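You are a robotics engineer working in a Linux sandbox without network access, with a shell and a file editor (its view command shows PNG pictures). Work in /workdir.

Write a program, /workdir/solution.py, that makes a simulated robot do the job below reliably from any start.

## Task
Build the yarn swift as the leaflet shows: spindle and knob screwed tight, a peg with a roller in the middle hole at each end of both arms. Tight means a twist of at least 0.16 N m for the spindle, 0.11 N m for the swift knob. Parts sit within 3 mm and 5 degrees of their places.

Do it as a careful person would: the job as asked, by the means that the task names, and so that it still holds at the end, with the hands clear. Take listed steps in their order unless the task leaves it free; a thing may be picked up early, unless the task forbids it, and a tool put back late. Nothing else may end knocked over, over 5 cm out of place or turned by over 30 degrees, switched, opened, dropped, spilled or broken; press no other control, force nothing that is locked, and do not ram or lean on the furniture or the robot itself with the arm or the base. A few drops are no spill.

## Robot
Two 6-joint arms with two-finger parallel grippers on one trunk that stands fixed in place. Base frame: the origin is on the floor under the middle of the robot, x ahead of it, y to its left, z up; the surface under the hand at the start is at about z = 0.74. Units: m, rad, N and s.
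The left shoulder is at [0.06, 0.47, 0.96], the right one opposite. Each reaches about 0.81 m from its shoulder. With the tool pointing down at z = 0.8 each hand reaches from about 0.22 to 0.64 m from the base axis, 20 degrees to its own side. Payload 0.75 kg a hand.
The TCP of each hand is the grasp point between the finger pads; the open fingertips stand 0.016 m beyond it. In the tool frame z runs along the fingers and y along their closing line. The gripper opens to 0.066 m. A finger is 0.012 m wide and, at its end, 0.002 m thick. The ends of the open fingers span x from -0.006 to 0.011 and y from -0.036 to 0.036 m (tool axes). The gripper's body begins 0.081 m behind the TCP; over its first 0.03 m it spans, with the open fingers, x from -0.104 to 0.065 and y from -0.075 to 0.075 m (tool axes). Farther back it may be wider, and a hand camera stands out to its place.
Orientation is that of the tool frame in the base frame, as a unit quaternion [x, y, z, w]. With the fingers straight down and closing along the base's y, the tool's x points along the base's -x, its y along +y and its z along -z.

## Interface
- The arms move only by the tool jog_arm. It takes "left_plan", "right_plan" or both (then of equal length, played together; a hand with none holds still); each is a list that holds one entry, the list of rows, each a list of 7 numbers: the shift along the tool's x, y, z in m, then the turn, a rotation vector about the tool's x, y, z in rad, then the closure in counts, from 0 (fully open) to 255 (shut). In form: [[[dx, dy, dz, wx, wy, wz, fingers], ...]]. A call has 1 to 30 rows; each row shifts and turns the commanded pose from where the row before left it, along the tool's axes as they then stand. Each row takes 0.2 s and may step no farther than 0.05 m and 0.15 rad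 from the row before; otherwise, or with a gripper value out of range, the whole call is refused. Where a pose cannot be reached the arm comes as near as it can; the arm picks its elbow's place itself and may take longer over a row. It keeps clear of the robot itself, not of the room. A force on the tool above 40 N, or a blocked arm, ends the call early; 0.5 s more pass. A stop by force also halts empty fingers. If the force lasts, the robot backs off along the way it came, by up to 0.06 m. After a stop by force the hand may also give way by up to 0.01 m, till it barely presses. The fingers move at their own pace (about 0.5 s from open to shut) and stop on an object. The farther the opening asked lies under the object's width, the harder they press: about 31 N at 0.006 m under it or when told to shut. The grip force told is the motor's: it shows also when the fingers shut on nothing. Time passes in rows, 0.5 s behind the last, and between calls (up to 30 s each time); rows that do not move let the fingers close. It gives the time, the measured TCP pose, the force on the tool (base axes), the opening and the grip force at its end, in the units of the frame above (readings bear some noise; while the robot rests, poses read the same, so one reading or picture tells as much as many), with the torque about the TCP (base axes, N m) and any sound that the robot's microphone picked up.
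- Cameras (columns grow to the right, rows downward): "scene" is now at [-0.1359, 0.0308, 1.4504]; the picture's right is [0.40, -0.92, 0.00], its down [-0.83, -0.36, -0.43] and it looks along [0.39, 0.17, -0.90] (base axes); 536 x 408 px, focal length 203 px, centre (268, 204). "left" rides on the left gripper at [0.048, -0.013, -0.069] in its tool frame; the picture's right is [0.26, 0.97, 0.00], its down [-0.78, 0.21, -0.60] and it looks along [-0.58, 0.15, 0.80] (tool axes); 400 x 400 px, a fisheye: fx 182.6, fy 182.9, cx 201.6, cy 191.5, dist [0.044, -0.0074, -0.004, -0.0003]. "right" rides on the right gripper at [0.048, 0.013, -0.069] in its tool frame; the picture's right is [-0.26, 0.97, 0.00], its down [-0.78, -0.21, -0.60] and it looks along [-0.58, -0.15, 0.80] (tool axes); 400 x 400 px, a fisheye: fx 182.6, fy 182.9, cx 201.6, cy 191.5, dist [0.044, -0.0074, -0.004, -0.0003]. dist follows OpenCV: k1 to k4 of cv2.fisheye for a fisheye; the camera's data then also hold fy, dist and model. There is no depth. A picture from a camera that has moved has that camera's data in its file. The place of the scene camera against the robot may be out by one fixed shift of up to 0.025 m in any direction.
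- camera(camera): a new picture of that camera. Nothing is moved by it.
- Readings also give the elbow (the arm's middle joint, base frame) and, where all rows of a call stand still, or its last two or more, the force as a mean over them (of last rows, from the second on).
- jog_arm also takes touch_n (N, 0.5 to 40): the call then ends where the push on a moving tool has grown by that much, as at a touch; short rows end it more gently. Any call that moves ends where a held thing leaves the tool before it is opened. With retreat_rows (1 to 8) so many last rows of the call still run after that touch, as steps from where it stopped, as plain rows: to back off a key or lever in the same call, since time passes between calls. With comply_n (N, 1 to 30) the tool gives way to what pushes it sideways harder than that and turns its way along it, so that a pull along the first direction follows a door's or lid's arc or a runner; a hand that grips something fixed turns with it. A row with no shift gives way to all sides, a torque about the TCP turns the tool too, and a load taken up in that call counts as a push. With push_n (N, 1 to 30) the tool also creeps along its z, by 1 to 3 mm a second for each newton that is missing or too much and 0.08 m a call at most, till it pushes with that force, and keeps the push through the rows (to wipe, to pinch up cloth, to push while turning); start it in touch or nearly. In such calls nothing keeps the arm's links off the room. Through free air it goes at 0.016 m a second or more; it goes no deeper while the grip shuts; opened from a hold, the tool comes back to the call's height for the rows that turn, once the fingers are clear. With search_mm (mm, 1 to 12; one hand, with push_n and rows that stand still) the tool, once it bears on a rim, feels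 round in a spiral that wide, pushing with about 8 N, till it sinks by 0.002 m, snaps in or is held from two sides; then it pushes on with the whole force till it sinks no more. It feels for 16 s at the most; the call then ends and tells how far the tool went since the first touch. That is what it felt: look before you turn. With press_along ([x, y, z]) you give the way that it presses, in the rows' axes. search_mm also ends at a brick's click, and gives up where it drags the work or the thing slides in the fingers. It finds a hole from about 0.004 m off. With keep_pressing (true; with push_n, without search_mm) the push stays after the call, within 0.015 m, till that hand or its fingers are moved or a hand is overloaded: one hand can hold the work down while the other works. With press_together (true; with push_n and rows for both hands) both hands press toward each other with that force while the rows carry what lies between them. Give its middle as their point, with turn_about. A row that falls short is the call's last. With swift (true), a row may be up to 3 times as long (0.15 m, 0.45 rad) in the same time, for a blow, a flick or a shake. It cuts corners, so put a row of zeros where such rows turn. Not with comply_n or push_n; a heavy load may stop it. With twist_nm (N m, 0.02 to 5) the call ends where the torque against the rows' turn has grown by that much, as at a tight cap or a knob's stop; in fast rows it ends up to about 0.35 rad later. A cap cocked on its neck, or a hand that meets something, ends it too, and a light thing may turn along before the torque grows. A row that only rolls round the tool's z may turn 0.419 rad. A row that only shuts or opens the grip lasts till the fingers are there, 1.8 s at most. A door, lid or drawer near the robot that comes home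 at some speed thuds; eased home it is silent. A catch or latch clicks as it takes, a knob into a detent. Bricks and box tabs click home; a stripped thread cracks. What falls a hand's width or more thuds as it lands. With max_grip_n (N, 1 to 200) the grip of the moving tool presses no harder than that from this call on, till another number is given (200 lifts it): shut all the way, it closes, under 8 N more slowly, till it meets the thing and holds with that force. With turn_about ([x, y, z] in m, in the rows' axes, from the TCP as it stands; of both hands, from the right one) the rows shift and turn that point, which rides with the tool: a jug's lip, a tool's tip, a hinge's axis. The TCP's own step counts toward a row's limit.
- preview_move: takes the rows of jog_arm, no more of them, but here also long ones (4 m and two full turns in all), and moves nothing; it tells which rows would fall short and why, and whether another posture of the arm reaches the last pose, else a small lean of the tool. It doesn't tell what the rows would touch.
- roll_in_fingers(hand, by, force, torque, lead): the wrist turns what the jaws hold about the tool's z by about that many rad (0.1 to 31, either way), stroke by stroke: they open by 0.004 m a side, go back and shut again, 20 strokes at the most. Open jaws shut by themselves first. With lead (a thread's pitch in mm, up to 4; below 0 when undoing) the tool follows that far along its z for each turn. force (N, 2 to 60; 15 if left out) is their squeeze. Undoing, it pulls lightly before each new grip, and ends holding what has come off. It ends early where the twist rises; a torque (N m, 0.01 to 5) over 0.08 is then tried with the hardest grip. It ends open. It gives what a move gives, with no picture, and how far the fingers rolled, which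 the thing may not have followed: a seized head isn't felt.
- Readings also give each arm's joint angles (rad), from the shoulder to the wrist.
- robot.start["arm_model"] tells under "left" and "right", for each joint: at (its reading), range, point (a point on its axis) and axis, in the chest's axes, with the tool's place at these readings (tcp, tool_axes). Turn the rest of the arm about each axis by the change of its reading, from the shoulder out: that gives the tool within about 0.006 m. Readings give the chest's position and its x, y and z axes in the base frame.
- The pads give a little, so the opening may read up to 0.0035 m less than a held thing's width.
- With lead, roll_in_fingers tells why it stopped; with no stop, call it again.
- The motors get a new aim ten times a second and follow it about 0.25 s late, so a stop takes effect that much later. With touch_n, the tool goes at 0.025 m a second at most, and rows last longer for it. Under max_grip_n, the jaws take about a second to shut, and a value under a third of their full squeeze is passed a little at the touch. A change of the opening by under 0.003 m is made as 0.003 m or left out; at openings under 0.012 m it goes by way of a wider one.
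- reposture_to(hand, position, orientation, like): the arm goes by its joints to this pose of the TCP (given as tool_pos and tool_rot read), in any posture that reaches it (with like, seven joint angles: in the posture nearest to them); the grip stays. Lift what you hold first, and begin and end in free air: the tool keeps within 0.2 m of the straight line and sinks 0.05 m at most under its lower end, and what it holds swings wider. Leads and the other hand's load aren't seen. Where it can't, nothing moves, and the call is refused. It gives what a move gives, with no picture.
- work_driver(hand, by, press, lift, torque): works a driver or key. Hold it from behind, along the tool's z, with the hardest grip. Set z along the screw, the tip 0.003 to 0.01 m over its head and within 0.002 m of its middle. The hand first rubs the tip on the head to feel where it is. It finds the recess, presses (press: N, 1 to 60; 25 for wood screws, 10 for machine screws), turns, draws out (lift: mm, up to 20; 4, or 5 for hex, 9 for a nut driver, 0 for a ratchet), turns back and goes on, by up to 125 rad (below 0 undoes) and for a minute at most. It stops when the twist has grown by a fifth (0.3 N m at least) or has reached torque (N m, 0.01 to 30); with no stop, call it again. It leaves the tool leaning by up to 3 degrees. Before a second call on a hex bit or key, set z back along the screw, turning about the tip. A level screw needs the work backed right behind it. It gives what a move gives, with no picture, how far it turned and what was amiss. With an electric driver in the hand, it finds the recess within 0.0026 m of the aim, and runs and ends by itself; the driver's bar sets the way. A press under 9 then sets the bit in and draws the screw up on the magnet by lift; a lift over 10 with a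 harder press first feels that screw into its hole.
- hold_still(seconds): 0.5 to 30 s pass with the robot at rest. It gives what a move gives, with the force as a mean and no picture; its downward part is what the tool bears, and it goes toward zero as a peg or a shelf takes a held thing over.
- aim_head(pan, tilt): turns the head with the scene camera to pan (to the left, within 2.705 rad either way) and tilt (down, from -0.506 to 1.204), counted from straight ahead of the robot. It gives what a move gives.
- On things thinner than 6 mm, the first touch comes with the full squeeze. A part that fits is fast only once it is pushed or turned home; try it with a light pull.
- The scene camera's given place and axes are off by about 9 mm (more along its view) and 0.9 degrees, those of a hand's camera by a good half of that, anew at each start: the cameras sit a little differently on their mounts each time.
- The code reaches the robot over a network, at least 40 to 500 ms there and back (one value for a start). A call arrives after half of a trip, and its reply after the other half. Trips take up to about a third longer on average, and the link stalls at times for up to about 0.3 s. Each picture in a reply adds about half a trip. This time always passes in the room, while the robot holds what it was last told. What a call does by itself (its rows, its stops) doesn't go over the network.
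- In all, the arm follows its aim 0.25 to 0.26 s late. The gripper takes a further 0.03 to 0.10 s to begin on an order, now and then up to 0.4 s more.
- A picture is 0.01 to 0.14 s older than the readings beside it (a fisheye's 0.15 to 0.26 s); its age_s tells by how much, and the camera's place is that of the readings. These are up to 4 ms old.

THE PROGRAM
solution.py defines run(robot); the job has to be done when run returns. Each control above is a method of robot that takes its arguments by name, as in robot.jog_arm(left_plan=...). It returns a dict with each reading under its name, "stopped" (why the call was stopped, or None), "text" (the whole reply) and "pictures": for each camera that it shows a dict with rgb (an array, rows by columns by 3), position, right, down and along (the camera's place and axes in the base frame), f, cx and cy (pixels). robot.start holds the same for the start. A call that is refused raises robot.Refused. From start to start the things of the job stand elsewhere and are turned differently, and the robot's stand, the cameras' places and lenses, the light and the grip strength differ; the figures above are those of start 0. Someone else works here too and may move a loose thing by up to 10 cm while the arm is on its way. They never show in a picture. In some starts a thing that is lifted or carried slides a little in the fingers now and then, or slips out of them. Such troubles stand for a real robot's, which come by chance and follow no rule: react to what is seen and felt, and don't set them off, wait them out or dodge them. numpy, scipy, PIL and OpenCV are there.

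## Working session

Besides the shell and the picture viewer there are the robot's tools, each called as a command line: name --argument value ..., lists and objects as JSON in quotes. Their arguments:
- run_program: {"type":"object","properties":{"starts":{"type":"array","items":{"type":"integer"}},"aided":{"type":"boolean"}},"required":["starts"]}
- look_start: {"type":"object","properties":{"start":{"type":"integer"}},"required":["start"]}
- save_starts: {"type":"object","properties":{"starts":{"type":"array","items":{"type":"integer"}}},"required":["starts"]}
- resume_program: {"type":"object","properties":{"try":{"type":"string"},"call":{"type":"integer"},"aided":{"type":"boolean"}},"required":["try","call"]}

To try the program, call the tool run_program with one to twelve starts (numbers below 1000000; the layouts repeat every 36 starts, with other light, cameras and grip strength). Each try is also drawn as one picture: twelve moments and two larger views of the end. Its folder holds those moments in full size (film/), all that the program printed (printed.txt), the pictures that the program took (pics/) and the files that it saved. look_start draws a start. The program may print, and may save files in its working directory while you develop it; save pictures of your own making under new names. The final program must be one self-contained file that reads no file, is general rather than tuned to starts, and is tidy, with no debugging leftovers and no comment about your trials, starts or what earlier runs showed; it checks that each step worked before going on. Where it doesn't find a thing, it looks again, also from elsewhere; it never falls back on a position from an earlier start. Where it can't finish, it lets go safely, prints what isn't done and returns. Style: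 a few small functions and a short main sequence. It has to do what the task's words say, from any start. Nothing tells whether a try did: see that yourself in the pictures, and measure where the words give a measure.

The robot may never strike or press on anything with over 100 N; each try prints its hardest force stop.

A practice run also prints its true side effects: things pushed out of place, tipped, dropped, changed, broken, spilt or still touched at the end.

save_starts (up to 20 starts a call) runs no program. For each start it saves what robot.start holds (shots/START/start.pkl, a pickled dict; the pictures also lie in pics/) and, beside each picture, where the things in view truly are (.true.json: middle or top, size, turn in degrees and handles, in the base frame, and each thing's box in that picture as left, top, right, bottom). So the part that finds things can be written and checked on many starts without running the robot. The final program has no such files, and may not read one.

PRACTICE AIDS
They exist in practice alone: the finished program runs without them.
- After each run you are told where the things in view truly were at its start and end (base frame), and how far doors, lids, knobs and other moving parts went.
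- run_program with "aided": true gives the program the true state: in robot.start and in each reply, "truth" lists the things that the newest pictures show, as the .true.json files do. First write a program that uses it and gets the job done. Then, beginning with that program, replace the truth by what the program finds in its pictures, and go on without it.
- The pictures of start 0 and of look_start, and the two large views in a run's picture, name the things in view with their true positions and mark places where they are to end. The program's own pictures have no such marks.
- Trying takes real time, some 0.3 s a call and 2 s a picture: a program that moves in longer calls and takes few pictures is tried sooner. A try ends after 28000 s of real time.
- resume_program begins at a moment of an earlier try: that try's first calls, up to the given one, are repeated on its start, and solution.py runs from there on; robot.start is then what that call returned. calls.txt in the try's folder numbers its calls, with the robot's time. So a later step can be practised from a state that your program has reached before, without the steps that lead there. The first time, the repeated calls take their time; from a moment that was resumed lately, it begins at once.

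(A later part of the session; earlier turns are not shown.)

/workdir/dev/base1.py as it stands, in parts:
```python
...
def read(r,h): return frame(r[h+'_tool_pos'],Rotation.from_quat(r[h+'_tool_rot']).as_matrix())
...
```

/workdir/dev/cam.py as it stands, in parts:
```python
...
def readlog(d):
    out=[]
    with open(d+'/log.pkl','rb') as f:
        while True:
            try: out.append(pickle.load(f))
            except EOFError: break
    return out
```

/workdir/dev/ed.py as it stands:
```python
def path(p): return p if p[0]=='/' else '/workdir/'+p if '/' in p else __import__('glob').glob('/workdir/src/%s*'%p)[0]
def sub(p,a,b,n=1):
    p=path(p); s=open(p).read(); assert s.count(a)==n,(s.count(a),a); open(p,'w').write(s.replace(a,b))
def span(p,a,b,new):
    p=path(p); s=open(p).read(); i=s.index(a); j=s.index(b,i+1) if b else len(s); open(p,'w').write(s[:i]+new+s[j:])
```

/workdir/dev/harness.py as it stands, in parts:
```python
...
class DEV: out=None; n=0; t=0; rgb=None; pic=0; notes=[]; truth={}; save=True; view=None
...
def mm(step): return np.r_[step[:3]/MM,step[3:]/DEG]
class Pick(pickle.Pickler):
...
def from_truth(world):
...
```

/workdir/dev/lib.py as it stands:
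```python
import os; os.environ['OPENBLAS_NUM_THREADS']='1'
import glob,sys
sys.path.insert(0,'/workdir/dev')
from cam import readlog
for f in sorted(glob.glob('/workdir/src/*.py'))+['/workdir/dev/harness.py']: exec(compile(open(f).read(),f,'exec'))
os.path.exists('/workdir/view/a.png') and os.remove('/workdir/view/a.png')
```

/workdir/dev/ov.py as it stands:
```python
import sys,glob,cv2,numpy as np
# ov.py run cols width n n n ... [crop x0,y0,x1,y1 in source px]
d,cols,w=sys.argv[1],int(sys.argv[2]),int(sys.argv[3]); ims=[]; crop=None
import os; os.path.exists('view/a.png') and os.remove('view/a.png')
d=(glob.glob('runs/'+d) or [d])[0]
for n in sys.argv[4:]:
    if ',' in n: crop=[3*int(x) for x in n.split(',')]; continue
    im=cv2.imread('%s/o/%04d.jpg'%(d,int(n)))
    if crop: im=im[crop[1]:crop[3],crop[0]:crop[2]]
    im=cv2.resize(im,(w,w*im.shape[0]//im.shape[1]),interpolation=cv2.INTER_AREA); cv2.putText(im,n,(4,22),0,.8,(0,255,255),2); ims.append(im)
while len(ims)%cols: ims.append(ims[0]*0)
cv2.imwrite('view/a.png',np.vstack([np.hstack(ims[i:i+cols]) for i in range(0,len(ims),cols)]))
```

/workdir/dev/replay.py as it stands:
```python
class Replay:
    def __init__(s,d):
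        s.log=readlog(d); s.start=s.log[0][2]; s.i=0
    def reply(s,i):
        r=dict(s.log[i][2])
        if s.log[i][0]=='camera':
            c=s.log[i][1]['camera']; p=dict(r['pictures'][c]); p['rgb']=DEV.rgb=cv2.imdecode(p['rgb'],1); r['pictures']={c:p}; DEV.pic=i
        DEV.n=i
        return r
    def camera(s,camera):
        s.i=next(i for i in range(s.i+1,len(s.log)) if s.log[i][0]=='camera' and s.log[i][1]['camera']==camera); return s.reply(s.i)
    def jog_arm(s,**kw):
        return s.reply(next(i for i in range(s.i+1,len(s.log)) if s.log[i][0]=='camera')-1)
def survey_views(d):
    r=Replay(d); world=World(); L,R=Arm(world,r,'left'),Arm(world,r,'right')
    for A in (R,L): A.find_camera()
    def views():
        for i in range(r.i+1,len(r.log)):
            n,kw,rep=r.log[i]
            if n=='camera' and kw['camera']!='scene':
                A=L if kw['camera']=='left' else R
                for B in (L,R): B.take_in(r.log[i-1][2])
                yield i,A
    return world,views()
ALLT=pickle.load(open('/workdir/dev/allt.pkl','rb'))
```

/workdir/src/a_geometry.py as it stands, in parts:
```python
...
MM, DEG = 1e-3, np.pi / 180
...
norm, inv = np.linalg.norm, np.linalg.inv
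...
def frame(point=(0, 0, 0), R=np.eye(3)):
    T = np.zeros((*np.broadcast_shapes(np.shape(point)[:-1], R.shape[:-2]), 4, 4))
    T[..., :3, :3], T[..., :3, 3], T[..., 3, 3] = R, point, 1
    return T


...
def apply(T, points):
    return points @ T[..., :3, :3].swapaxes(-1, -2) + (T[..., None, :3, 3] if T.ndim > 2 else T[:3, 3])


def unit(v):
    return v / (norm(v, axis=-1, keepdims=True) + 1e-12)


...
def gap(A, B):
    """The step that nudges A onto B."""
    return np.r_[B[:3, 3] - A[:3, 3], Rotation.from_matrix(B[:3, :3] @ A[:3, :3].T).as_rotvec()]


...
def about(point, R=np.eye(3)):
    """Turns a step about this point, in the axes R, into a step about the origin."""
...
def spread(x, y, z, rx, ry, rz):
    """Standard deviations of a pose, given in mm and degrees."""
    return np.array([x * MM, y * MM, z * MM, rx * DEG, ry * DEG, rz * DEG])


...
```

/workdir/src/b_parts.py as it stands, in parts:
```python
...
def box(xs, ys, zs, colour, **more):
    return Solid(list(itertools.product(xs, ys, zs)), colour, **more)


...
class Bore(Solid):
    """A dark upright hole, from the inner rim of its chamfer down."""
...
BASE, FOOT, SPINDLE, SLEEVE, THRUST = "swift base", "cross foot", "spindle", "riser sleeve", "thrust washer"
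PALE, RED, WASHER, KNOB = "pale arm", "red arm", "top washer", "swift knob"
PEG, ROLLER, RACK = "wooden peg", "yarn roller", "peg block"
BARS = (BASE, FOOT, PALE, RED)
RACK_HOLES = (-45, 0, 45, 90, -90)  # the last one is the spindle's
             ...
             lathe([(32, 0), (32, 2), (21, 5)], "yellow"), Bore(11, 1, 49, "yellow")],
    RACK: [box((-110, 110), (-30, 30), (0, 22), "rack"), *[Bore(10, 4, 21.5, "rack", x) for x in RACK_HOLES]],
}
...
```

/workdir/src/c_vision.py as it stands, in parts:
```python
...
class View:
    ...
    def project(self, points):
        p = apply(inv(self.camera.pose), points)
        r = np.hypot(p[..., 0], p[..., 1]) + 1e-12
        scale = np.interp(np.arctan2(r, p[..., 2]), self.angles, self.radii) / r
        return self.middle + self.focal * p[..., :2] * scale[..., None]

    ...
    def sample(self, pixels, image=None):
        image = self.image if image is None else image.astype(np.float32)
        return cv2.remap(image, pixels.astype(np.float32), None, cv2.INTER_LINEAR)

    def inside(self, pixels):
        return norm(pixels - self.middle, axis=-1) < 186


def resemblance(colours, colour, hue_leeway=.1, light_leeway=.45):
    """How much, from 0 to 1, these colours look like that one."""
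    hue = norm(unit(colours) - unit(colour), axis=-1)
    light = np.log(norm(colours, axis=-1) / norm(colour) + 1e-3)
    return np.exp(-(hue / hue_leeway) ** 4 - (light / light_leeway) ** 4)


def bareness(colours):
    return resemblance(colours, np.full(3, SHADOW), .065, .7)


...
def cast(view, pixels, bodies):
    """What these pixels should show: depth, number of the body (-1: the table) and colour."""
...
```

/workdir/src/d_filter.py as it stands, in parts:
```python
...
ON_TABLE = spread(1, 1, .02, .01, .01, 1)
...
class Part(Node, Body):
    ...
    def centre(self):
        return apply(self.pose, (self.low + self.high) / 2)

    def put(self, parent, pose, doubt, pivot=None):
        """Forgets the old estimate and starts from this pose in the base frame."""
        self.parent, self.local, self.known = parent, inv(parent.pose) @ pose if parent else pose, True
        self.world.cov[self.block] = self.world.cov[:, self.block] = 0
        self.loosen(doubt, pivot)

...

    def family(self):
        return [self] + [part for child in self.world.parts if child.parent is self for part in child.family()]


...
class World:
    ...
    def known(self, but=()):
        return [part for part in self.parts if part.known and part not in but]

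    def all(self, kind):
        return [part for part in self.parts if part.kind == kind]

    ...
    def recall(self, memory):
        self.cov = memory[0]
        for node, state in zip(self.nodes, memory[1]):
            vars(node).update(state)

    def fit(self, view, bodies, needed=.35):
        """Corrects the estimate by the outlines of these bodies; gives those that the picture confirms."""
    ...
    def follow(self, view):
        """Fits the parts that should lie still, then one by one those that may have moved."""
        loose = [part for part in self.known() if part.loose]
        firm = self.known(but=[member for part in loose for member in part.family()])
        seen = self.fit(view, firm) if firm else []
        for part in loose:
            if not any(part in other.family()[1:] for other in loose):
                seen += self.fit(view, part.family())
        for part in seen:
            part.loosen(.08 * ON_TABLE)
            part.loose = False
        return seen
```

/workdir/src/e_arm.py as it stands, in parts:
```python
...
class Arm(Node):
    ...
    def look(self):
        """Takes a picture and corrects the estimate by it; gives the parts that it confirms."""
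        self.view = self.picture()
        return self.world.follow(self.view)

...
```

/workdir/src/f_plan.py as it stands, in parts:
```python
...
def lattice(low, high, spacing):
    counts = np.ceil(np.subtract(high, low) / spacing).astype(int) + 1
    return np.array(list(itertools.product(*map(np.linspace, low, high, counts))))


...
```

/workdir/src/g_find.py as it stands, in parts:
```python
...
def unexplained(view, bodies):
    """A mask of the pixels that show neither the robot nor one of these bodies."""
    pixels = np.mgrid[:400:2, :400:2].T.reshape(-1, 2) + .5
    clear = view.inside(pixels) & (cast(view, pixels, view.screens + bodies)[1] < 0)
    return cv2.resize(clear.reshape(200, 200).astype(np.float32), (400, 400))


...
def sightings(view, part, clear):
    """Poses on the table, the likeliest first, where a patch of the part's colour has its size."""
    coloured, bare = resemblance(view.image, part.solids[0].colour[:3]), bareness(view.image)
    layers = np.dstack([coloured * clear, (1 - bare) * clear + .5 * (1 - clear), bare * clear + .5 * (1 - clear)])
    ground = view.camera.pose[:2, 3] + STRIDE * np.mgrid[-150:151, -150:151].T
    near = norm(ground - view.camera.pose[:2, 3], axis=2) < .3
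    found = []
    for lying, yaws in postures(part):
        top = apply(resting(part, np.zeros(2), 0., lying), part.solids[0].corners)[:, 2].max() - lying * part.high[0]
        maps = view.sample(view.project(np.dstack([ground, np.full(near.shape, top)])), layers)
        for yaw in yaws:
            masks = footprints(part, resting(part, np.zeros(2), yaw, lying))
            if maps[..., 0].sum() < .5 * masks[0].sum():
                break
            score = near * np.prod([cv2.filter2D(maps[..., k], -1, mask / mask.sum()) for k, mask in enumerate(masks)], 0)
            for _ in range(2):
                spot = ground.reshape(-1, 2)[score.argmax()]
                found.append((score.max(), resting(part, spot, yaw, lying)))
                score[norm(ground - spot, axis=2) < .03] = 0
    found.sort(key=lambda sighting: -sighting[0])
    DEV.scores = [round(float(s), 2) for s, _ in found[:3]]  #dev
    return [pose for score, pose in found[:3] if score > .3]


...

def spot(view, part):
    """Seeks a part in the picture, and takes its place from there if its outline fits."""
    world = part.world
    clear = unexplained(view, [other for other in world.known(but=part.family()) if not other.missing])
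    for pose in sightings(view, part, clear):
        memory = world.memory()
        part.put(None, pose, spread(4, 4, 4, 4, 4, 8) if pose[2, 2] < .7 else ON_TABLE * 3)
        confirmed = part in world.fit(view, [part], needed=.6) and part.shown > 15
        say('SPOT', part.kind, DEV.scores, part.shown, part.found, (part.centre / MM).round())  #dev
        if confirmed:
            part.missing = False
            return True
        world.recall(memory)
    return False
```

```bash
cd /workdir; python3 - <<'E'
exec(open('/workdir/dev/lib.py').read()); exec(open('/workdir/dev/replay.py').read())
for s in range(108,120):
    L=readlog('runs/030_start%d'%s); tr=L[19][2]['truth']; tr=tr if isinstance(tr,list) else sum(tr.values(),[])
    d=[(np.array(t['centre'])-u['centre'])/MM for t in tr for u in ALLT[s%36] if t['name']==u['name'] and t['name'] in (RED,BASE,THRUST,SPINDLE)]
    print(s,[x[:2].round().tolist() for x in d])
E
```

```text
108 [[0.0, 0.0], [0.0, 0.0], [0.0, 0.0], [0.0, 0.0]]
109 [[0.0, 0.0], [0.0, 0.0], [0.0, 0.0], [0.0, 0.0]]
110 [[0.0, 0.0], [0.0, 0.0], [0.0, 0.0], [0.0, 0.0]]
111 [[0.0, 0.0], [0.0, 0.0], [0.0, 0.0], [0.0, 0.0]]
112 [[0.0, 0.0], [0.0, 0.0], [0.0, 0.0], [0.0, 0.0]]
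113 [[0.0, 0.0], [0.0, 0.0], [0.0, 0.0], [0.0, 0.0]]
114 [[0.0, 0.0], [0.0, 0.0], [1.0, -1.0], [0.0, 0.0]]
115 [[0.0, 0.0], [0.0, 0.0], [0.0, 0.0], [0.0, 0.0]]
116 [[0.0, 0.0], [0.0, 0.0], [0.0, 0.0], [0.0, 0.0]]
117 [[0.0, 0.0], [0.0, 0.0], [0.0, 1.0], [0.0, 0.0]]
118 [[0.0, 0.0], [0.0, 0.0], [0.0, 0.0], [0.0, 0.0]]
119 [[0.0, 0.0], [0.0, 0.0], [0.0, 0.0], [0.0, 0.0]]
```

```bash
cd /workdir; python3 - <<'E'
exec(open('/workdir/dev/ed.py').read())
sub('b_','''[box((-110, 110), (-30, 30), (0, 22), "rack"), *[Bore(10, 4, 21.5, "rack", x) for x in RACK_HOLES]]''','''[box((-110, 110), (-30, 30), (0, 22), "rack")]''')
sub('g_','if score > .3]','if score > .22]')
span('g_','def spot(',None,'''def stands_out(view, part, others):
    """Whether the picture has the part's colours within its outline, and bare table around it."""
    corners = view.project(apply(part.pose, lattice(part.low, part.high, .05))).round().astype(int)
    (left, top), (right, bottom) = (corners.min(0) - 8).clip(0, 390), (corners.max(0) + 8).clip(10, 400)
    pixels = np.mgrid[left:right, top:bottom].T
    _, owner, colour = cast(view, np.vstack(pixels), [part, *others, *view.screens])
    owner = np.where(view.inside(pixels), owner.reshape(pixels.shape[:2]), 1)
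    seen, own = view.sample(pixels), (owner == 0).astype(np.uint8)
    away = cv2.distanceTransform((owner < 0).astype(np.uint8), cv2.DIST_L2, 3)
    band = (away > 2) & (cv2.distanceTransform(1 - own, cv2.DIST_L2, 3) < 6)
    within = (norm(unit(seen) - unit(colour.reshape(seen.shape)), axis=2) < .12) * (1 - resemblance(seen, np.full(3, .9), .04, .3))
    shares = (within * own).sum() / (own.sum() + 1), ((bareness(seen) * band).sum() + 5) / (band.sum() + 5)
    DEV.shares = np.round(shares, 2).tolist()  #dev
    return shares[0] > .75 and shares[1] > .75


def spot(view, part):
    """Seeks a part in the picture, and takes its place from there if its outline fits."""
    world, rack = part.world, part.world.all(RACK)[0]
    others = [other for other in world.known(but=part.family()) if not other.missing]
    places = [(None, pose, ON_TABLE * 3 if pose[2, 2] > .7 else spread(4, 4, 4, 4, 4, 8))
              for pose in sightings(view, part, unexplained(view, others))]
    if part.kind in (PEG, SPINDLE) and rack.shown and not rack.missing:
        holes = [rack.pose @ frame((x * MM, 0, 4 * MM)) for x in RACK_HOLES]
        places[:0] = [(rack, hole, spread(.2, .2, .2, .7, .7, 0)) for hole in holes
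                      if all(norm(gap(hole, other.pose)[:3]) > .01 for other in others if other is not rack)]
    for place in places:
        memory = world.memory()
        part.put(*place)
        DEV.shares = None  #dev
        confirmed = part in world.fit(view, [part], needed=.55) and part.shown > 15 and stands_out(view, part, others)
        say('SPOT', part.kind, DEV.scores, part.shown, part.found, (part.centre / MM).round(), DEV.shares, confirmed)  #dev
        if confirmed:
            part.missing = False
            return True
        world.recall(memory)
    return False


''')
E
cat > /tmp/t.py <<'E'
exec(open('/workdir/dev/lib.py').read()); exec(open('/workdir/dev/replay.py').read())
DEV.save=False; os.chdir('/tmp')
OUT=[]
def say(*a):
    if a[0]=='SPOT': OUT.append((DEV.n,)+a[1:])
short=lambda k: k.split()[0] if k in(PALE,RED,THRUST) else k.split()[-1]
for s in map(int,sys.argv[1:]):
    world,views=survey_views('/workdir/runs/030_start%d'%s); OUT.clear(); t0=time.process_time()
    for i,A in views:
        A.look()
        for k in (RACK,PEG,PALE,RED,BASE,FOOT,ROLLER,THRUST,WASHER,SLEEVE,KNOB,SPINDLE):
            for p in world.all(k):
                if p.missing and not spot(A.view,p): break
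    E={}
    for p in world.known():
        ts=[p.centre-t['centre'] for t in ALLT[s%36] if t['name']==p.kind or {t['name'],p.kind}=={BASE,FOOT}]
        if ts: E[p]=min(ts,key=norm)/MM
    m=np.median(list(E.values()),0)
    print('==',s,'cpu %.0f'%(time.process_time()-t0),'missing',[p.kind for p in world.parts if p.missing],'offset',m,'odd',[(p.kind,e.round()) for p,e in E.items() if norm(e-m)>12],'knob',(world.all(KNOB)[0].centre[:2]/MM).round())
    print('   ',' '.join('%d:%s%s%.2f%s'%(n,short(k),'+' if ok else '-',f,str(sh2).replace(' ','').replace('0.','.')) for n,k,sc,sh,f,c,sh2,ok in OUT if sh2 and (not ok or min(sh2)<.85)))
    with open('/tmp/w%d.pkl'%s,'wb') as f:
        for A in world.arms: A.robot=None
        Pick(f,1).dump(world)
E
cat > /tmp/both.sh <<'E'
(python3 /tmp/t.py 108 109 110 111 112 113 > /tmp/o1 2>&1 & python3 /tmp/t.py 114 115 116 117 118 119 > /tmp/o2 2>&1; wait); cat /tmp/o1 /tmp/o2 | cut -c1-420
E
bash /tmp/both.sh
```

```text
== 108 cpu 19 missing ['swift knob'] offset [-39.4 -10.8   0. ] odd [] knob [0. 0.]
    35:washer+0.97[.82,.99] 37:peg+0.94[.84,1.0] 37:roller+0.95[.81,.87] 37:spindle-0.90[.68,.98] 37:spindle-0.80[.52,.97] 37:spindle-0.95[.71,.99] 39:roller+0.87[.8,.84] 39:spindle+0.89[.8,.99] 42:roller+0.97[.83,.81]
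== 109 cpu 24 missing [] offset [-16.8  18.6   0. ] odd [] knob [566. 409.]
    35:thrust+0.80[.99,.78] 35:spindle+0.65[.8,.99] 37:roller+0.94[.81,.96] 37:roller+0.94[.79,.94] 37:roller+0.90[.8,.94] 42:roller+0.97[.76,.95] 42:washer+1.00[.81,1.0]
== 110 cpu 23 missing ['top washer'] offset [-4.1 11.3  0. ] odd [('pale arm', array([-19.,  11.,   0.])), ('red arm', array([-22.,  11.,   0.]))] knob [322. 218.]
    29:knob+0.74[.75,1.0] 35:spindle+0.72[.8,.93] 37:peg+0.77[.86,.84] 37:roller+0.97[.76,.98] 37:roller-0.93[.74,.96] 39:roller+0.92[.78,.99] 39:roller+0.96[.75,.97] 42:peg+0.87[.97,.76] 50:roller+0.89[.76,.94] 58:washer-1.00[.67,1.0]
== 111 cpu 22 missing [] offset [28.8  4.   0. ] odd [('pale arm', array([44.,  4.,  0.])), ('red arm', array([49.,  5., -0.]))] knob [289. -52.]
    33:roller+0.89[.76,.97] 37:roller+0.86[.79,.97] 37:spindle+0.86[.77,.99] 39:roller+0.82[.82,.94]
== 112 cpu 19 missing ['top washer', 'wooden peg', 'wooden peg'] offset [31.4 14.5  0. ] odd [] knob [485. 225.]
    21:knob-0.62[.85,.67] 29:knob+0.64[.89,.84] 33:roller+0.97[.77,.97] 35:spindle-1.00[.69,.98] 35:spindle+1.00[.79,1.0] 37:roller+0.95[.81,.87] 37:roller+0.94[.78,.92] 39:roller+0.93[.8,.97]
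== 113 cpu 20 missing [] offset [24.2 32.3  0. ] odd [('wooden peg', array([ 29., -10.,   0.])), ('wooden peg', array([ 31., -11.,   0.])), ('wooden peg', array([ 29., -11.,   1.]))] knob [ 454. -152.]
    33:roller+0.90[.76,.94] 35:block+0.62[.94,.8] 35:spindle-0.76[.7,.9] 37:roller+0.88[.81,.92] 37:spindle+0.90[.82,.88] 39:roller+0.99[.84,.97] 39:knob+1.00[.82,1.0] 42:peg-0.88[.97,.6] 42:roller-0.87[.75,.94] 42:washer+1.00[.8,1.0] 44:roller+0.92[.83,.83]
== 114 cpu 19 missing ['yarn roller', 'yarn roller'] offset [15.5  9.1  0. ] odd [] knob [ 263. -204.]
    35:spindle+0.59[.8,.79] 37:peg+0.73[.8,.9] 37:sleeve+1.00[.8,.99] 39:roller+0.83[.76,.99] 39:roller+0.93[.76,.98] 42:washer+1.00[.84,1.0] 42:knob+1.00[.84,1.0]
== 115 cpu 23 missing ['spindle'] offset [ 23.3 -13.8  -0. ] odd [('cross foot', array([ 46., -15.,   0.])), ('pale arm', array([ 52., -17.,  -0.])), ('red arm', array([ 57., -14.,  -0.]))] knob [ 338. -315.]
    33:roller+0.95[.83,.88] 37:peg+1.00[.83,.98] 37:roller+0.93[.83,.99] 37:washer+1.00[.8,1.0] 37:spindle-0.79[.71,1.0] 42:spindle-0.96[.71,1.0] 44:spindle-1.00[.65,1.0] 46:spindle-1.00[.68,.99] 59:spindle-0.96[.68,.99]
== 116 cpu 19 missing ['wooden peg', 'wooden peg'] offset [ 33.9 -15.   -0. ] odd [] knob [243. -52.]
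    29:roller+0.93[.81,.96] 33:roller-0.86[.81,.73] 33:spindle-0.68[.44,.57] 33:spindle-0.69[.48,.65] 35:roller+0.96[.82,.88] 37:peg-0.71[.85,.72] 37:roller-0.92[.71,.88] 37:spindle-0.58[.64,.68] 37:spindle-0.62[.62,.66] 37:spindle-0.58[.63,.69] 39:washer+1.00[.8,1.0] 39:spindle+0.86[.83,.99] 42:roller+0.97[.77,.97] 44:knob+0.88[.83,.87] 50:peg-0.59[.68,.96]
== 117 cpu 27 missing [] offset [3.3 7.9 0. ] odd [] knob [ 308. -311.]
    33:foot+0.93[.82,.96] 35:spindle-0.64[.6,.7] 35:spindle-0.81[.65,.67] 35:spindle-0.75[.55,.55] 37:roller-0.79[.87,.66] 37:roller-0.94[.73,.96] 37:spindle-0.72[.62,.71] 37:spindle-0.64[.51,.79] 39:roller+0.90[.81,.97] 42:roller+0.88[.83,.98] 42:sleeve+1.00[.83,1.0] 42:knob+1.00[.84,1.0] 42:spindle-0.85[.69,.77] 44:roller+0.94[.83,.98] 44:washer+1.00[.83,.98] 44:spindle-0.91[.7,.99] 46:spindle-0.88[.7,.99] 50:rolle
== 118 cpu 27 missing ['spindle'] offset [ 30.8 -11.8   0. ] odd [] knob [ 374. -382.]
    25:sleeve-0.56[.0,1.0] 37:washer+1.00[.77,.99] 39:roller+0.91[.81,.97] 39:sleeve+1.00[.78,1.0] 42:roller+0.83[.83,.94] 42:roller+1.00[.84,.9] 42:roller+0.90[.83,.95] 42:knob-1.00[.73,1.0] 42:spindle-0.80[.68,1.0] 44:spindle-0.89[.75,1.0] 46:spindle-0.87[.74,1.0] 50:knob+1.00[.83,.99] 50:spindle-1.00[.7,.52] 56:spindle-0.89[.59,1.0] 59:spindle-0.85[.68,1.0]
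== 119 cpu 25 missing [] offset [-28.7   2.1   0. ] odd [('spindle', array([-232., -151.,  -48.]))] knob [ 189. -279.]
    37:block+0.86[.9,.82] 37:roller+0.89[.78,.92] 37:spindle-0.70[.71,.75] 37:spindle-0.77[.4,.84] 37:spindle-0.67[.41,.83] 37:spindle-0.84[.41,.84] 39:spindle-0.68[.64,.95] 39:spindle-0.80[.73,.93] 39:spindle+0.75[.75,.92] 42:roller+0.92[.84,.95] 42:roller+0.85[.84,.97] 50:knob+1.00[.83,.99]
```

```bash
cd /workdir; cat > /tmp/u.py <<'E'
exec(open('/workdir/dev/lib.py').read()); exec(open('/workdir/dev/replay.py').read())
DEV.save=False; os.chdir('/tmp')
def say(*a): pass
for s in map(int,sys.argv[2:]):
  for mode in sys.argv[1]:
    world,views=survey_views('/workdir/runs/030_start%d'%s); start_number=lambda:s
    if mode=='t': from_truth(world)
    c0=[A.camera.local for A in world.arms]
    for i,A in views:
        A.look()
        if mode=='f':
          for k in (RACK,PALE,RED,BASE,FOOT,ROLLER,THRUST,WASHER,SLEEVE):
            for p in world.all(k):
                if p.missing and not spot(A.view,p): break
          E=[min([p.centre-t['centre'] for t in ALLT[s%36] if t['name']==p.kind],key=norm)[:2]/MM for p in world.known() if p.kind in(RED,THRUST)]
          if i<45: print(i,E,'wob',mm(A.local[:6]))
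    for A,c in zip(world.arms,c0): print(s,mode,A.name,'off',A.local[6:12]*1e3,'sag',A.local[12:15]*1e3,'sh',A.local[15:]*1e3,'cam',mm(gap(c,A.camera.local)))
E
python3 /tmp/u.py tf 108 116
```

```text
108 t left off [  2.5  -3.7  -5.1 -16.4 -36.   41.8] sag [-6.  -3.3 -2.9] sh [-8.1 -1.5 -0.4] cam [-0.  -0.1  0.  -0.1 -0.  -0. ]
108 t right off [ 10.9  -4.5  -3.3 -31.8 -24.8 -38.4] sag [-10.1  -1.3  -1.6] sh [-5.   1.8 -0.2] cam [ 0.1  0.1  0.1  0.1 -0.1  0. ]
21 [array([-27.4, -14.9])] wob [-0.9 -0.4 -0.1  0.1 -0.2 -0.7]
23 [array([-28.8, -14.7])] wob [ 0.2 -2.4 -0.4 -0.4 -0.  -0.1]
25 [array([-28.3, -15.6])] wob [-0.3 -2.8  0.9 -0.4  0.1 -0.1]
27 [array([-27.6, -15.9])] wob [-0.8 -1.8  0.4  0.2 -0.   0.2]
29 [array([-27.9, -14.4])] wob [-0.9 -0.4  0.6  0.2 -0.1  0.2]
31 [array([-28.1, -14.4])] wob [-0.9 -1.3  0.3 -0.1 -0.   0. ]
33 [array([-27.9, -14.2]), array([-45.6,  -8.4])] wob [-0.4 -1.   0.2 -0.  -0.1  0.2]
35 [array([-29.9, -11.8]), array([-43.4,  -7.7])] wob [-0.2 -0.2 -0.7 -0.1 -0.1  0.1]
37 [array([-30.1, -11.7]), array([-42.7,  -7.9])] wob [ 0.2 -0.3 -0.4 -0.2 -0.1  0.3]
39 [array([-30.6, -11.7]), array([-40.7,  -8.3])] wob [ 0.1 -0.6 -0.  -0.2 -0.1  0.2]
42 [array([-31.3, -11.1]), array([-39.9,  -8.1])] wob [-1.1 -0.5 -0.1  0.1 -0.2 -0.3]
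44 [array([-31.9, -10.3]), array([-39.4,  -7.8])] wob [-1.4 -2.4 -0.9  0.1 -0.1 -0. ]
108 f left off [ 12.8  -5.4  -0.7 -15.6 -38.4  40.8] sag [-8.5 -1.4 -3.4] sh [-43.6  -8.    0.2] cam [ 0.  -0.2  0.  -0.1 -0.  -0.1]
108 f right off [ 12.2 -20.1  10.9 -30.  -24.7 -30.2] sag [-13.  -11.9  -5.5] sh [-41.9  -6.4  -2. ] cam [ 0.1  0.   0.1  0.  -0.1 -0. ]
116 t left off [ 18.9   0.1  -1.1 -57.8  -8.   -7.7] sag [-2.6  1.9 -3.1] sh [-1.7 -1.9  1.9] cam [-0.  -0.2  0.1 -0.1 -0.  -0.1]
116 t right off [-13.5  -0.2  -7.   41.4   9.  -13.3] sag [ 1.2  2.5 -1.2] sh [-0.3 -1.3  0.9] cam [ 0.1 -0.   0.  -0.  -0.1 -0. ]
21 [array([ 41. , -17.7])] wob [ 0.7 -0.1  0.   0.   0.1  0.5]
23 [array([ 40.6, -17.9])] wob [1.  1.5 0.3 0.1 0.2 0.1]
25 [array([ 41.5, -17.4])] wob [ 1.1  0.8  0.2  0.2 -0.1  0.1]
27 [array([ 42.6, -15.9])] wob [ 1.4 -0.6 -0.1  0.3 -0.1 -0.1]
29 [array([ 42.9, -15.5])] wob [ 1.1 -0.3 -0.2  0.1 -0.2 -0.3]
31 [array([ 43.1, -15.5])] wob [ 0.7  0.3  0.3  0.2 -0.1  0.2]
33 [array([ 42.7, -15.4])] wob [ 0.   0.  -0.1  0.2 -0.2  0. ]
35 [array([ 42.4, -15.5])] wob [ 0.6  0.5  0.2  0.2 -0.2  1.4]
37 [array([ 42.2, -15.6])] wob [ 1.3 -0.4 -0.8  0.1  0.   0.1]
39 [array([ 42.3, -15.4])] wob [ 0.7  0.1 -0.4  0.1  0.1 -0.3]
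42 [array([ 43.1, -15.3]), array([ 27.7, -16.9])] wob [ 0.6 -0.1  0.1  0.   0.1  0.4]
44 [array([ 43.4, -15.2]), array([ 27.2, -16.4])] wob [ 0.3  0.8 -0.1  0.1  0.1  0.2]
116 f left off [ 35.6   2.5  -5.1 -57.1  -7.4  -6.2] sag [-1.7  2.8 -2.8] sh [ 35.3 -10.7   1.7] cam [-0.  -0.2  0.2 -0.1 -0.  -0.1]
116 f right off [-37.7   4.7 -12.1  40.3   8.6 -18.2] sag [ 2.5  5.5 -0.7] sh [17.7 -8.6  1.4] cam [ 0.1 -0.   0.  -0.  -0.1 -0. ]
```

```bash
cd /workdir; python3 - <<'E'
exec(open('/workdir/dev/ed.py').read())
sub('d_','''    def family(self):''','''    def tie_to(self, camera):
        """Makes a place that was read off a picture share the errors of that camera."""
        lever, sight = inv(about(self.pose[:3, 3])) @ camera.lever(), self.centre - camera.pose[:3, 3]
        lever[:3] -= np.outer(sight / sight[2], lever[2])
        lever[3:5] = 0
        mixing = np.eye(len(self.world.cov))
        mixing[self.block] += lever
        self.world.cov = mixing @ self.world.cov @ mixing.T

    def family(self):''')
sub('d_','''            part.loose = False
        return seen
''','''            part.loose = part.missing = False
        for part in self.known(but=seen):
            plain = part.shown > 25 and norm(gap(view.camera.pose, part.pose)[:2]) < .25
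            part.missing |= plain and part.found < .25 and part.parent is None and len(part.family()) == 1
        return seen
''')
span('g_','def stands_out(',None,'''def distinctness(view, part, others):
    """How far (0 to 1) the picture has the part's colours within its outline and bare table around it."""
    corners = view.project(apply(part.pose, lattice(part.low, part.high, .05))).round().astype(int)
    (left, top), (right, bottom) = (corners.min(0) - 8).clip(0, 390), (corners.max(0) + 8).clip(10, 400)
    pixels = np.mgrid[left:right, top:bottom].T
    _, owner, colour = cast(view, np.vstack(pixels), [part, *others, *view.screens])
    owner = np.where(view.inside(pixels), owner.reshape(pixels.shape[:2]), 99)
    seen, own = view.sample(pixels), (owner == 0).astype(np.uint8)
    core = cv2.distanceTransform(own, cv2.DIST_L2, 3).clip(1, 2) - 1
    band = (cv2.distanceTransform(1 - own, cv2.DIST_L2, 3) < 6) & (owner != 0)
    open_ = band & (cv2.distanceTransform((owner < 0).astype(np.uint8), cv2.DIST_L2, 3) > 2)
    hidden = band & (owner > len(others)) & (part.kind not in (*BARS, RACK))
    alike = norm(unit(seen) - unit(colour.reshape(seen.shape)), axis=2) < .14
    within = (core * alike * (1 - resemblance(seen, np.full(3, .9), .04, .3))).sum() / (core.sum() + 1)
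    around = ((bareness(seen) * open_).sum() + 20) / (open_.sum() + .5 * hidden.sum() + 20)
    DEV.shares = np.round([within, around], 2).tolist()  #dev
    return min(within, around)


def spot(view, part, needed):
    """Seeks a part in the picture, and takes its place from there if outline and colours fit."""
    world, rack = part.world, part.world.all(RACK)[0]
    others = [other for other in world.known(but=part.family()) if not other.missing]
    places = [(None, pose, ON_TABLE * 4 if pose[2, 2] > .7 else spread(4, 4, 4, 4, 4, 8))
              for pose in sightings(view, part, unexplained(view, others))]
    if part.kind in (PEG, SPINDLE) and rack.shown and not rack.missing:
        holes = [rack.pose @ frame((x * MM, 0, 4 * MM)) for x in RACK_HOLES]
        places[:0] = [(rack, hole, spread(.2, .2, .2, .7, .7, 0)) for hole in holes
                      if all(norm(gap(hole, other.pose)[:3]) > .01 for other in others if other is not rack)]
    for parent, pose, doubt in places:
        memory = world.memory()
        part.put(parent, pose, doubt)
        if parent is None:
            part.tie_to(view.camera)
        DEV.shares = None  #dev
        fits = part in world.fit(view, [part], .55 if part.kind in (*BARS, RACK) else needed - .1)
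        confirmed = fits and part.shown > 15 and distinctness(view, part, others) > needed
        if fits: say('SPOT', part.kind, DEV.scores, part.shown, part.found, (part.centre / MM).round(), DEV.shares, confirmed)  #dev
        if confirmed:
            part.missing = False
            return True
        world.recall(memory)
    return False


''')
E
sed -i 's/spot(A.view,p)/spot(A.view,p,.85)/; s/min(sh2)<.85/min(sh2)<.87/' /tmp/t.py; bash /tmp/both.sh
```

```text
== 108 cpu 20 missing ['swift knob'] offset [ 7.7 -2.5  0. ] odd [] knob [0. 0.]
    37:spindle-0.91[.81,.99] 37:spindle-0.76[.63,.98] 37:spindle-0.95[.83,.99] 39:roller+0.86[.92,.86] 42:roller-0.96[.96,.84]
== 109 cpu 29 missing [] offset [-0.   1.5  0. ] odd [] knob [ 346. -283.]
    29:knob-0.78[.99,.82] 35:thrust-0.83[1.0,.79] 37:roller-0.92[.95,.73] 42:sleeve-1.00[.95,.84] 44:thrust+0.90[.99,.86]
== 110 cpu 25 missing ['yarn roller'] offset [-0.2 -1.7  0. ] odd [] knob [ 237. -259.]
    29:knob-0.85[.93,.71] 37:roller-0.95[.94,.85] 39:roller-0.96[.95,.83] 42:peg-0.85[.99,.78] 44:roller-0.83[.94,.67]
== 111 cpu 24 missing ['swift knob'] offset [-0.4 -3.2  0. ] odd [] knob [0. 0.]
    33:roller-0.90[.98,.78] 33:spindle-0.92[.78,.56] 37:roller-0.86[.99,.75] 37:spindle-0.85[.57,.67] 39:roller-0.86[.97,.8] 42:knob-1.00[1.0,.83] 44:knob-1.00[.97,.79]
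== 112 cpu 22 missing ['top washer', 'wooden peg', 'wooden peg'] offset [-2.5 -2.9  0. ] odd [] knob [ 381. -135.]
    35:spindle-1.00[.82,.98]
== 113 cpu 30 missing ['spindle', 'wooden peg', 'peg block', 'wooden peg', 'wooden peg', 'wooden peg', 'yarn roller'] offset [-0.8  0.2  0. ] odd [] knob [ 428. -186.]
    33:spindle-0.75[.74,.73] 35:block-0.62[.99,.8] 35:block-0.62[.99,.8] 35:block-0.62[.99,.8] 37:block-0.77[.99,.74] 37:block-0.76[.99,.74] 42:roller-0.87[.91,.79] 44:block-0.73[1.0,.75] 44:block-0.73[1.0,.75] 44:block-0.73[1.0,.75] 44:roller-0.92[.94,.83] 44:spindle-0.76[.66,.68] 46:block-0.69[.99,.82] 46:block-0.68[.99,.82] 46:block-0.68[.99,.82] 58:block-0.69[.98,.74] 58:block-0.70[.98,.74] 58:block-0.69[.98,.74]
== 114 cpu 28 missing ['spindle', 'wooden peg', 'yarn roller', 'wooden peg', 'yarn roller'] offset [ 1.8 -3.1  0. ] odd [] knob [ 250. -218.]
    37:block-0.79[.99,.83] 37:block-0.77[.99,.83] 37:block-0.79[.99,.83] 37:spindle-0.94[.77,.75] 39:spindle-0.86[.76,.71] 39:spindle-0.80[.81,.72] 42:block-0.81[.99,.82] 42:block-0.84[1.0,.81] 42:block-0.84[1.0,.82] 44:block-0.79[.99,.8] 44:block-0.79[.99,.8] 44:block-0.79[.99,.8]
== 115 cpu 28 missing ['spindle'] offset [-0.3  6.7  0. ] odd [] knob [ 331. -307.]
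    37:block-0.84[.96,.84] 37:block-0.85[.96,.84] 37:block-0.85[.96,.84] 37:roller-0.95[.96,.7] 37:thrust-1.00[1.0,.8] 37:spindle-0.97[.48,.52] 42:block+0.82[.98,.86] 42:spindle-0.96[.72,1.0] 44:spindle-1.00[.57,.27] 46:spindle-0.92[.68,.99] 59:spindle-0.96[.7,.99]
== 116 cpu 19 missing ['wooden peg', 'wooden peg', 'wooden peg'] offset [0.2 3.9 0. ] odd [] knob [213. -37.]
    33:roller-0.86[.96,.74] 35:roller-0.97[.92,.65] 58:peg-0.92[1.0,.71]
== 117 cpu 30 missing [] offset [-2.5 -1.6  0. ] odd [] knob [ 304. -323.]
    35:roller-0.79[.95,.65] 35:spindle-0.77[.77,.69] 37:roller-0.80[.96,.68] 37:roller-0.80[.96,.67] 37:spindle-0.83[.62,.61] 42:spindle-0.85[.71,.79] 44:spindle-0.90[.73,.99] 46:spindle-0.89[.71,.99]
== 118 cpu 28 missing ['spindle'] offset [1.2 1.8 0. ] odd [] knob [ 348. -370.]
    37:block+0.80[.95,.86] 37:peg-0.91[.98,.82] 37:spindle-0.86[.69,1.0] 37:spindle-0.78[.57,.82] 42:spindle-0.80[.69,1.0] 44:spindle-0.90[.78,.71] 46:spindle-0.91[.77,1.0] 50:spindle-1.00[.71,.55] 56:spindle-0.89[.6,1.0] 59:spindle-0.85[.7,1.0]
== 119 cpu 31 missing ['spindle'] offset [ 1.4 -3.7  0. ] odd [] knob [ 218. -285.]
    37:block-0.84[.97,.83] 37:block-0.85[.97,.83] 37:block-0.85[.97,.83] 37:roller+0.89[.96,.85] 39:spindle-0.81[.81,.71] 42:block+0.90[.98,.86] 42:peg-0.97[.99,.75] 42:peg-0.84[.99,.31] 42:peg-0.97[.99,.75] 42:peg-0.84[.99,.31] 42:spindle-0.82[.7,.29] 50:spindle-0.82[.79,.93] 54:spindle-0.93[.9,.44] 59:spindle-0.86[.66,.45]
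```

```bash
cd /workdir; python3 - <<'E'
exec(open('/workdir/dev/ed.py').read())
sub('g_','''        fits = part in world.fit(view, [part], .55 if part.kind in (*BARS, RACK) else needed - .1)
        confirmed = fits and part.shown > 15 and distinctness(view, part, others) > needed
''','''        fits = part in world.fit(view, [part], needed - .15 * (part.kind in (*BARS, RACK)))
        confirmed = fits and part.shown > 15 and (parent or distinctness(view, part, others) > needed)
''')
open('/workdir/src/g_find.py','a').write('''LOOKALIKES = {KNOB: (*BARS, RACK), SPINDLE: (ROLLER, RACK), PEG: (RACK, PALE)}


def spot_missing(view, world, needed):
    """Seeks the missing parts, the large ones first, but none while a part that looks like it is missing."""
    for part in sorted(world.parts, key=lambda part: -np.prod(part.high - part.low) * (part.kind not in LOOKALIKES)):
        if part.missing and not any(other.missing and other.kind in LOOKALIKES.get(part.kind, ()) for other in world.parts):
            spot(view, part, needed)


''')
span('/tmp/t.py','        for k in (RACK','    E={}','        spot_missing(A.view,world,.7)\n')
sub('/tmp/t.py','min(sh2)<.87','min(sh2)<.75')
sub('/tmp/t.py',"DEV.save=False; os.chdir('/tmp')","DEV.save=bool(os.environ.get('S')); os.chdir('/tmp')")
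E
bash /tmp/both.sh; S=1 python3 /tmp/t.py 112 >/dev/null; python3 dev/ov.py /tmp 3 600 35 37 39 42 44 46
```

```text
== 108 cpu 18 missing ['swift knob'] offset [ 7.8 -2.6  0. ] odd [] knob [0. 0.]
    
== 109 cpu 25 missing [] offset [-0.9 -0.5  0. ] odd [] knob [ 344. -284.]
    37:roller+0.90[.95,.73]
== 110 cpu 24 missing [] offset [-0.1 -1.6  0. ] odd [] knob [ 237. -259.]
    44:roller-0.83[.94,.66]
== 111 cpu 22 missing [] offset [-0.3 -2.6  0. ] odd [] knob [260. -62.]
    
== 112 cpu 20 missing ['top washer', 'wooden peg', 'wooden peg'] offset [-2.6 -3.5  0. ] odd [] knob [ 380. -136.]
    
== 113 cpu 21 missing [] offset [-0.8  0.   0. ] odd [] knob [ 427. -185.]
    
== 114 cpu 21 missing ['spindle', 'yarn roller', 'yarn roller'] offset [ 0.1 -4.1  0. ] odd [] knob [ 250. -220.]
    
== 115 cpu 23 missing [] offset [-0.3  8.8  0. ] odd [] knob [ 332. -306.]
    37:roller+0.96[.96,.7]
== 116 cpu 20 missing ['wooden peg', 'wooden peg'] offset [0.6 3.4 0. ] odd [] knob [214. -37.]
    33:roller+0.86[.96,.74]
== 117 cpu 26 missing [] offset [-1.8  0.3  0. ] odd [] knob [ 306. -322.]
    35:roller-0.78[.95,.65] 35:roller-0.78[.95,.65] 37:roller-0.80[.96,.67] 37:roller-0.80[.96,.67] 37:roller-0.80[.96,.67] 37:roller-0.79[.96,.67]
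== 118 cpu 24 missing [] offset [1.1 0.5 0. ] odd [] knob [ 347. -371.]
    
== 119 cpu 25 missing [] offset [ 3.5 -2.   0. ] odd [] knob [ 221. -285.]
    
```

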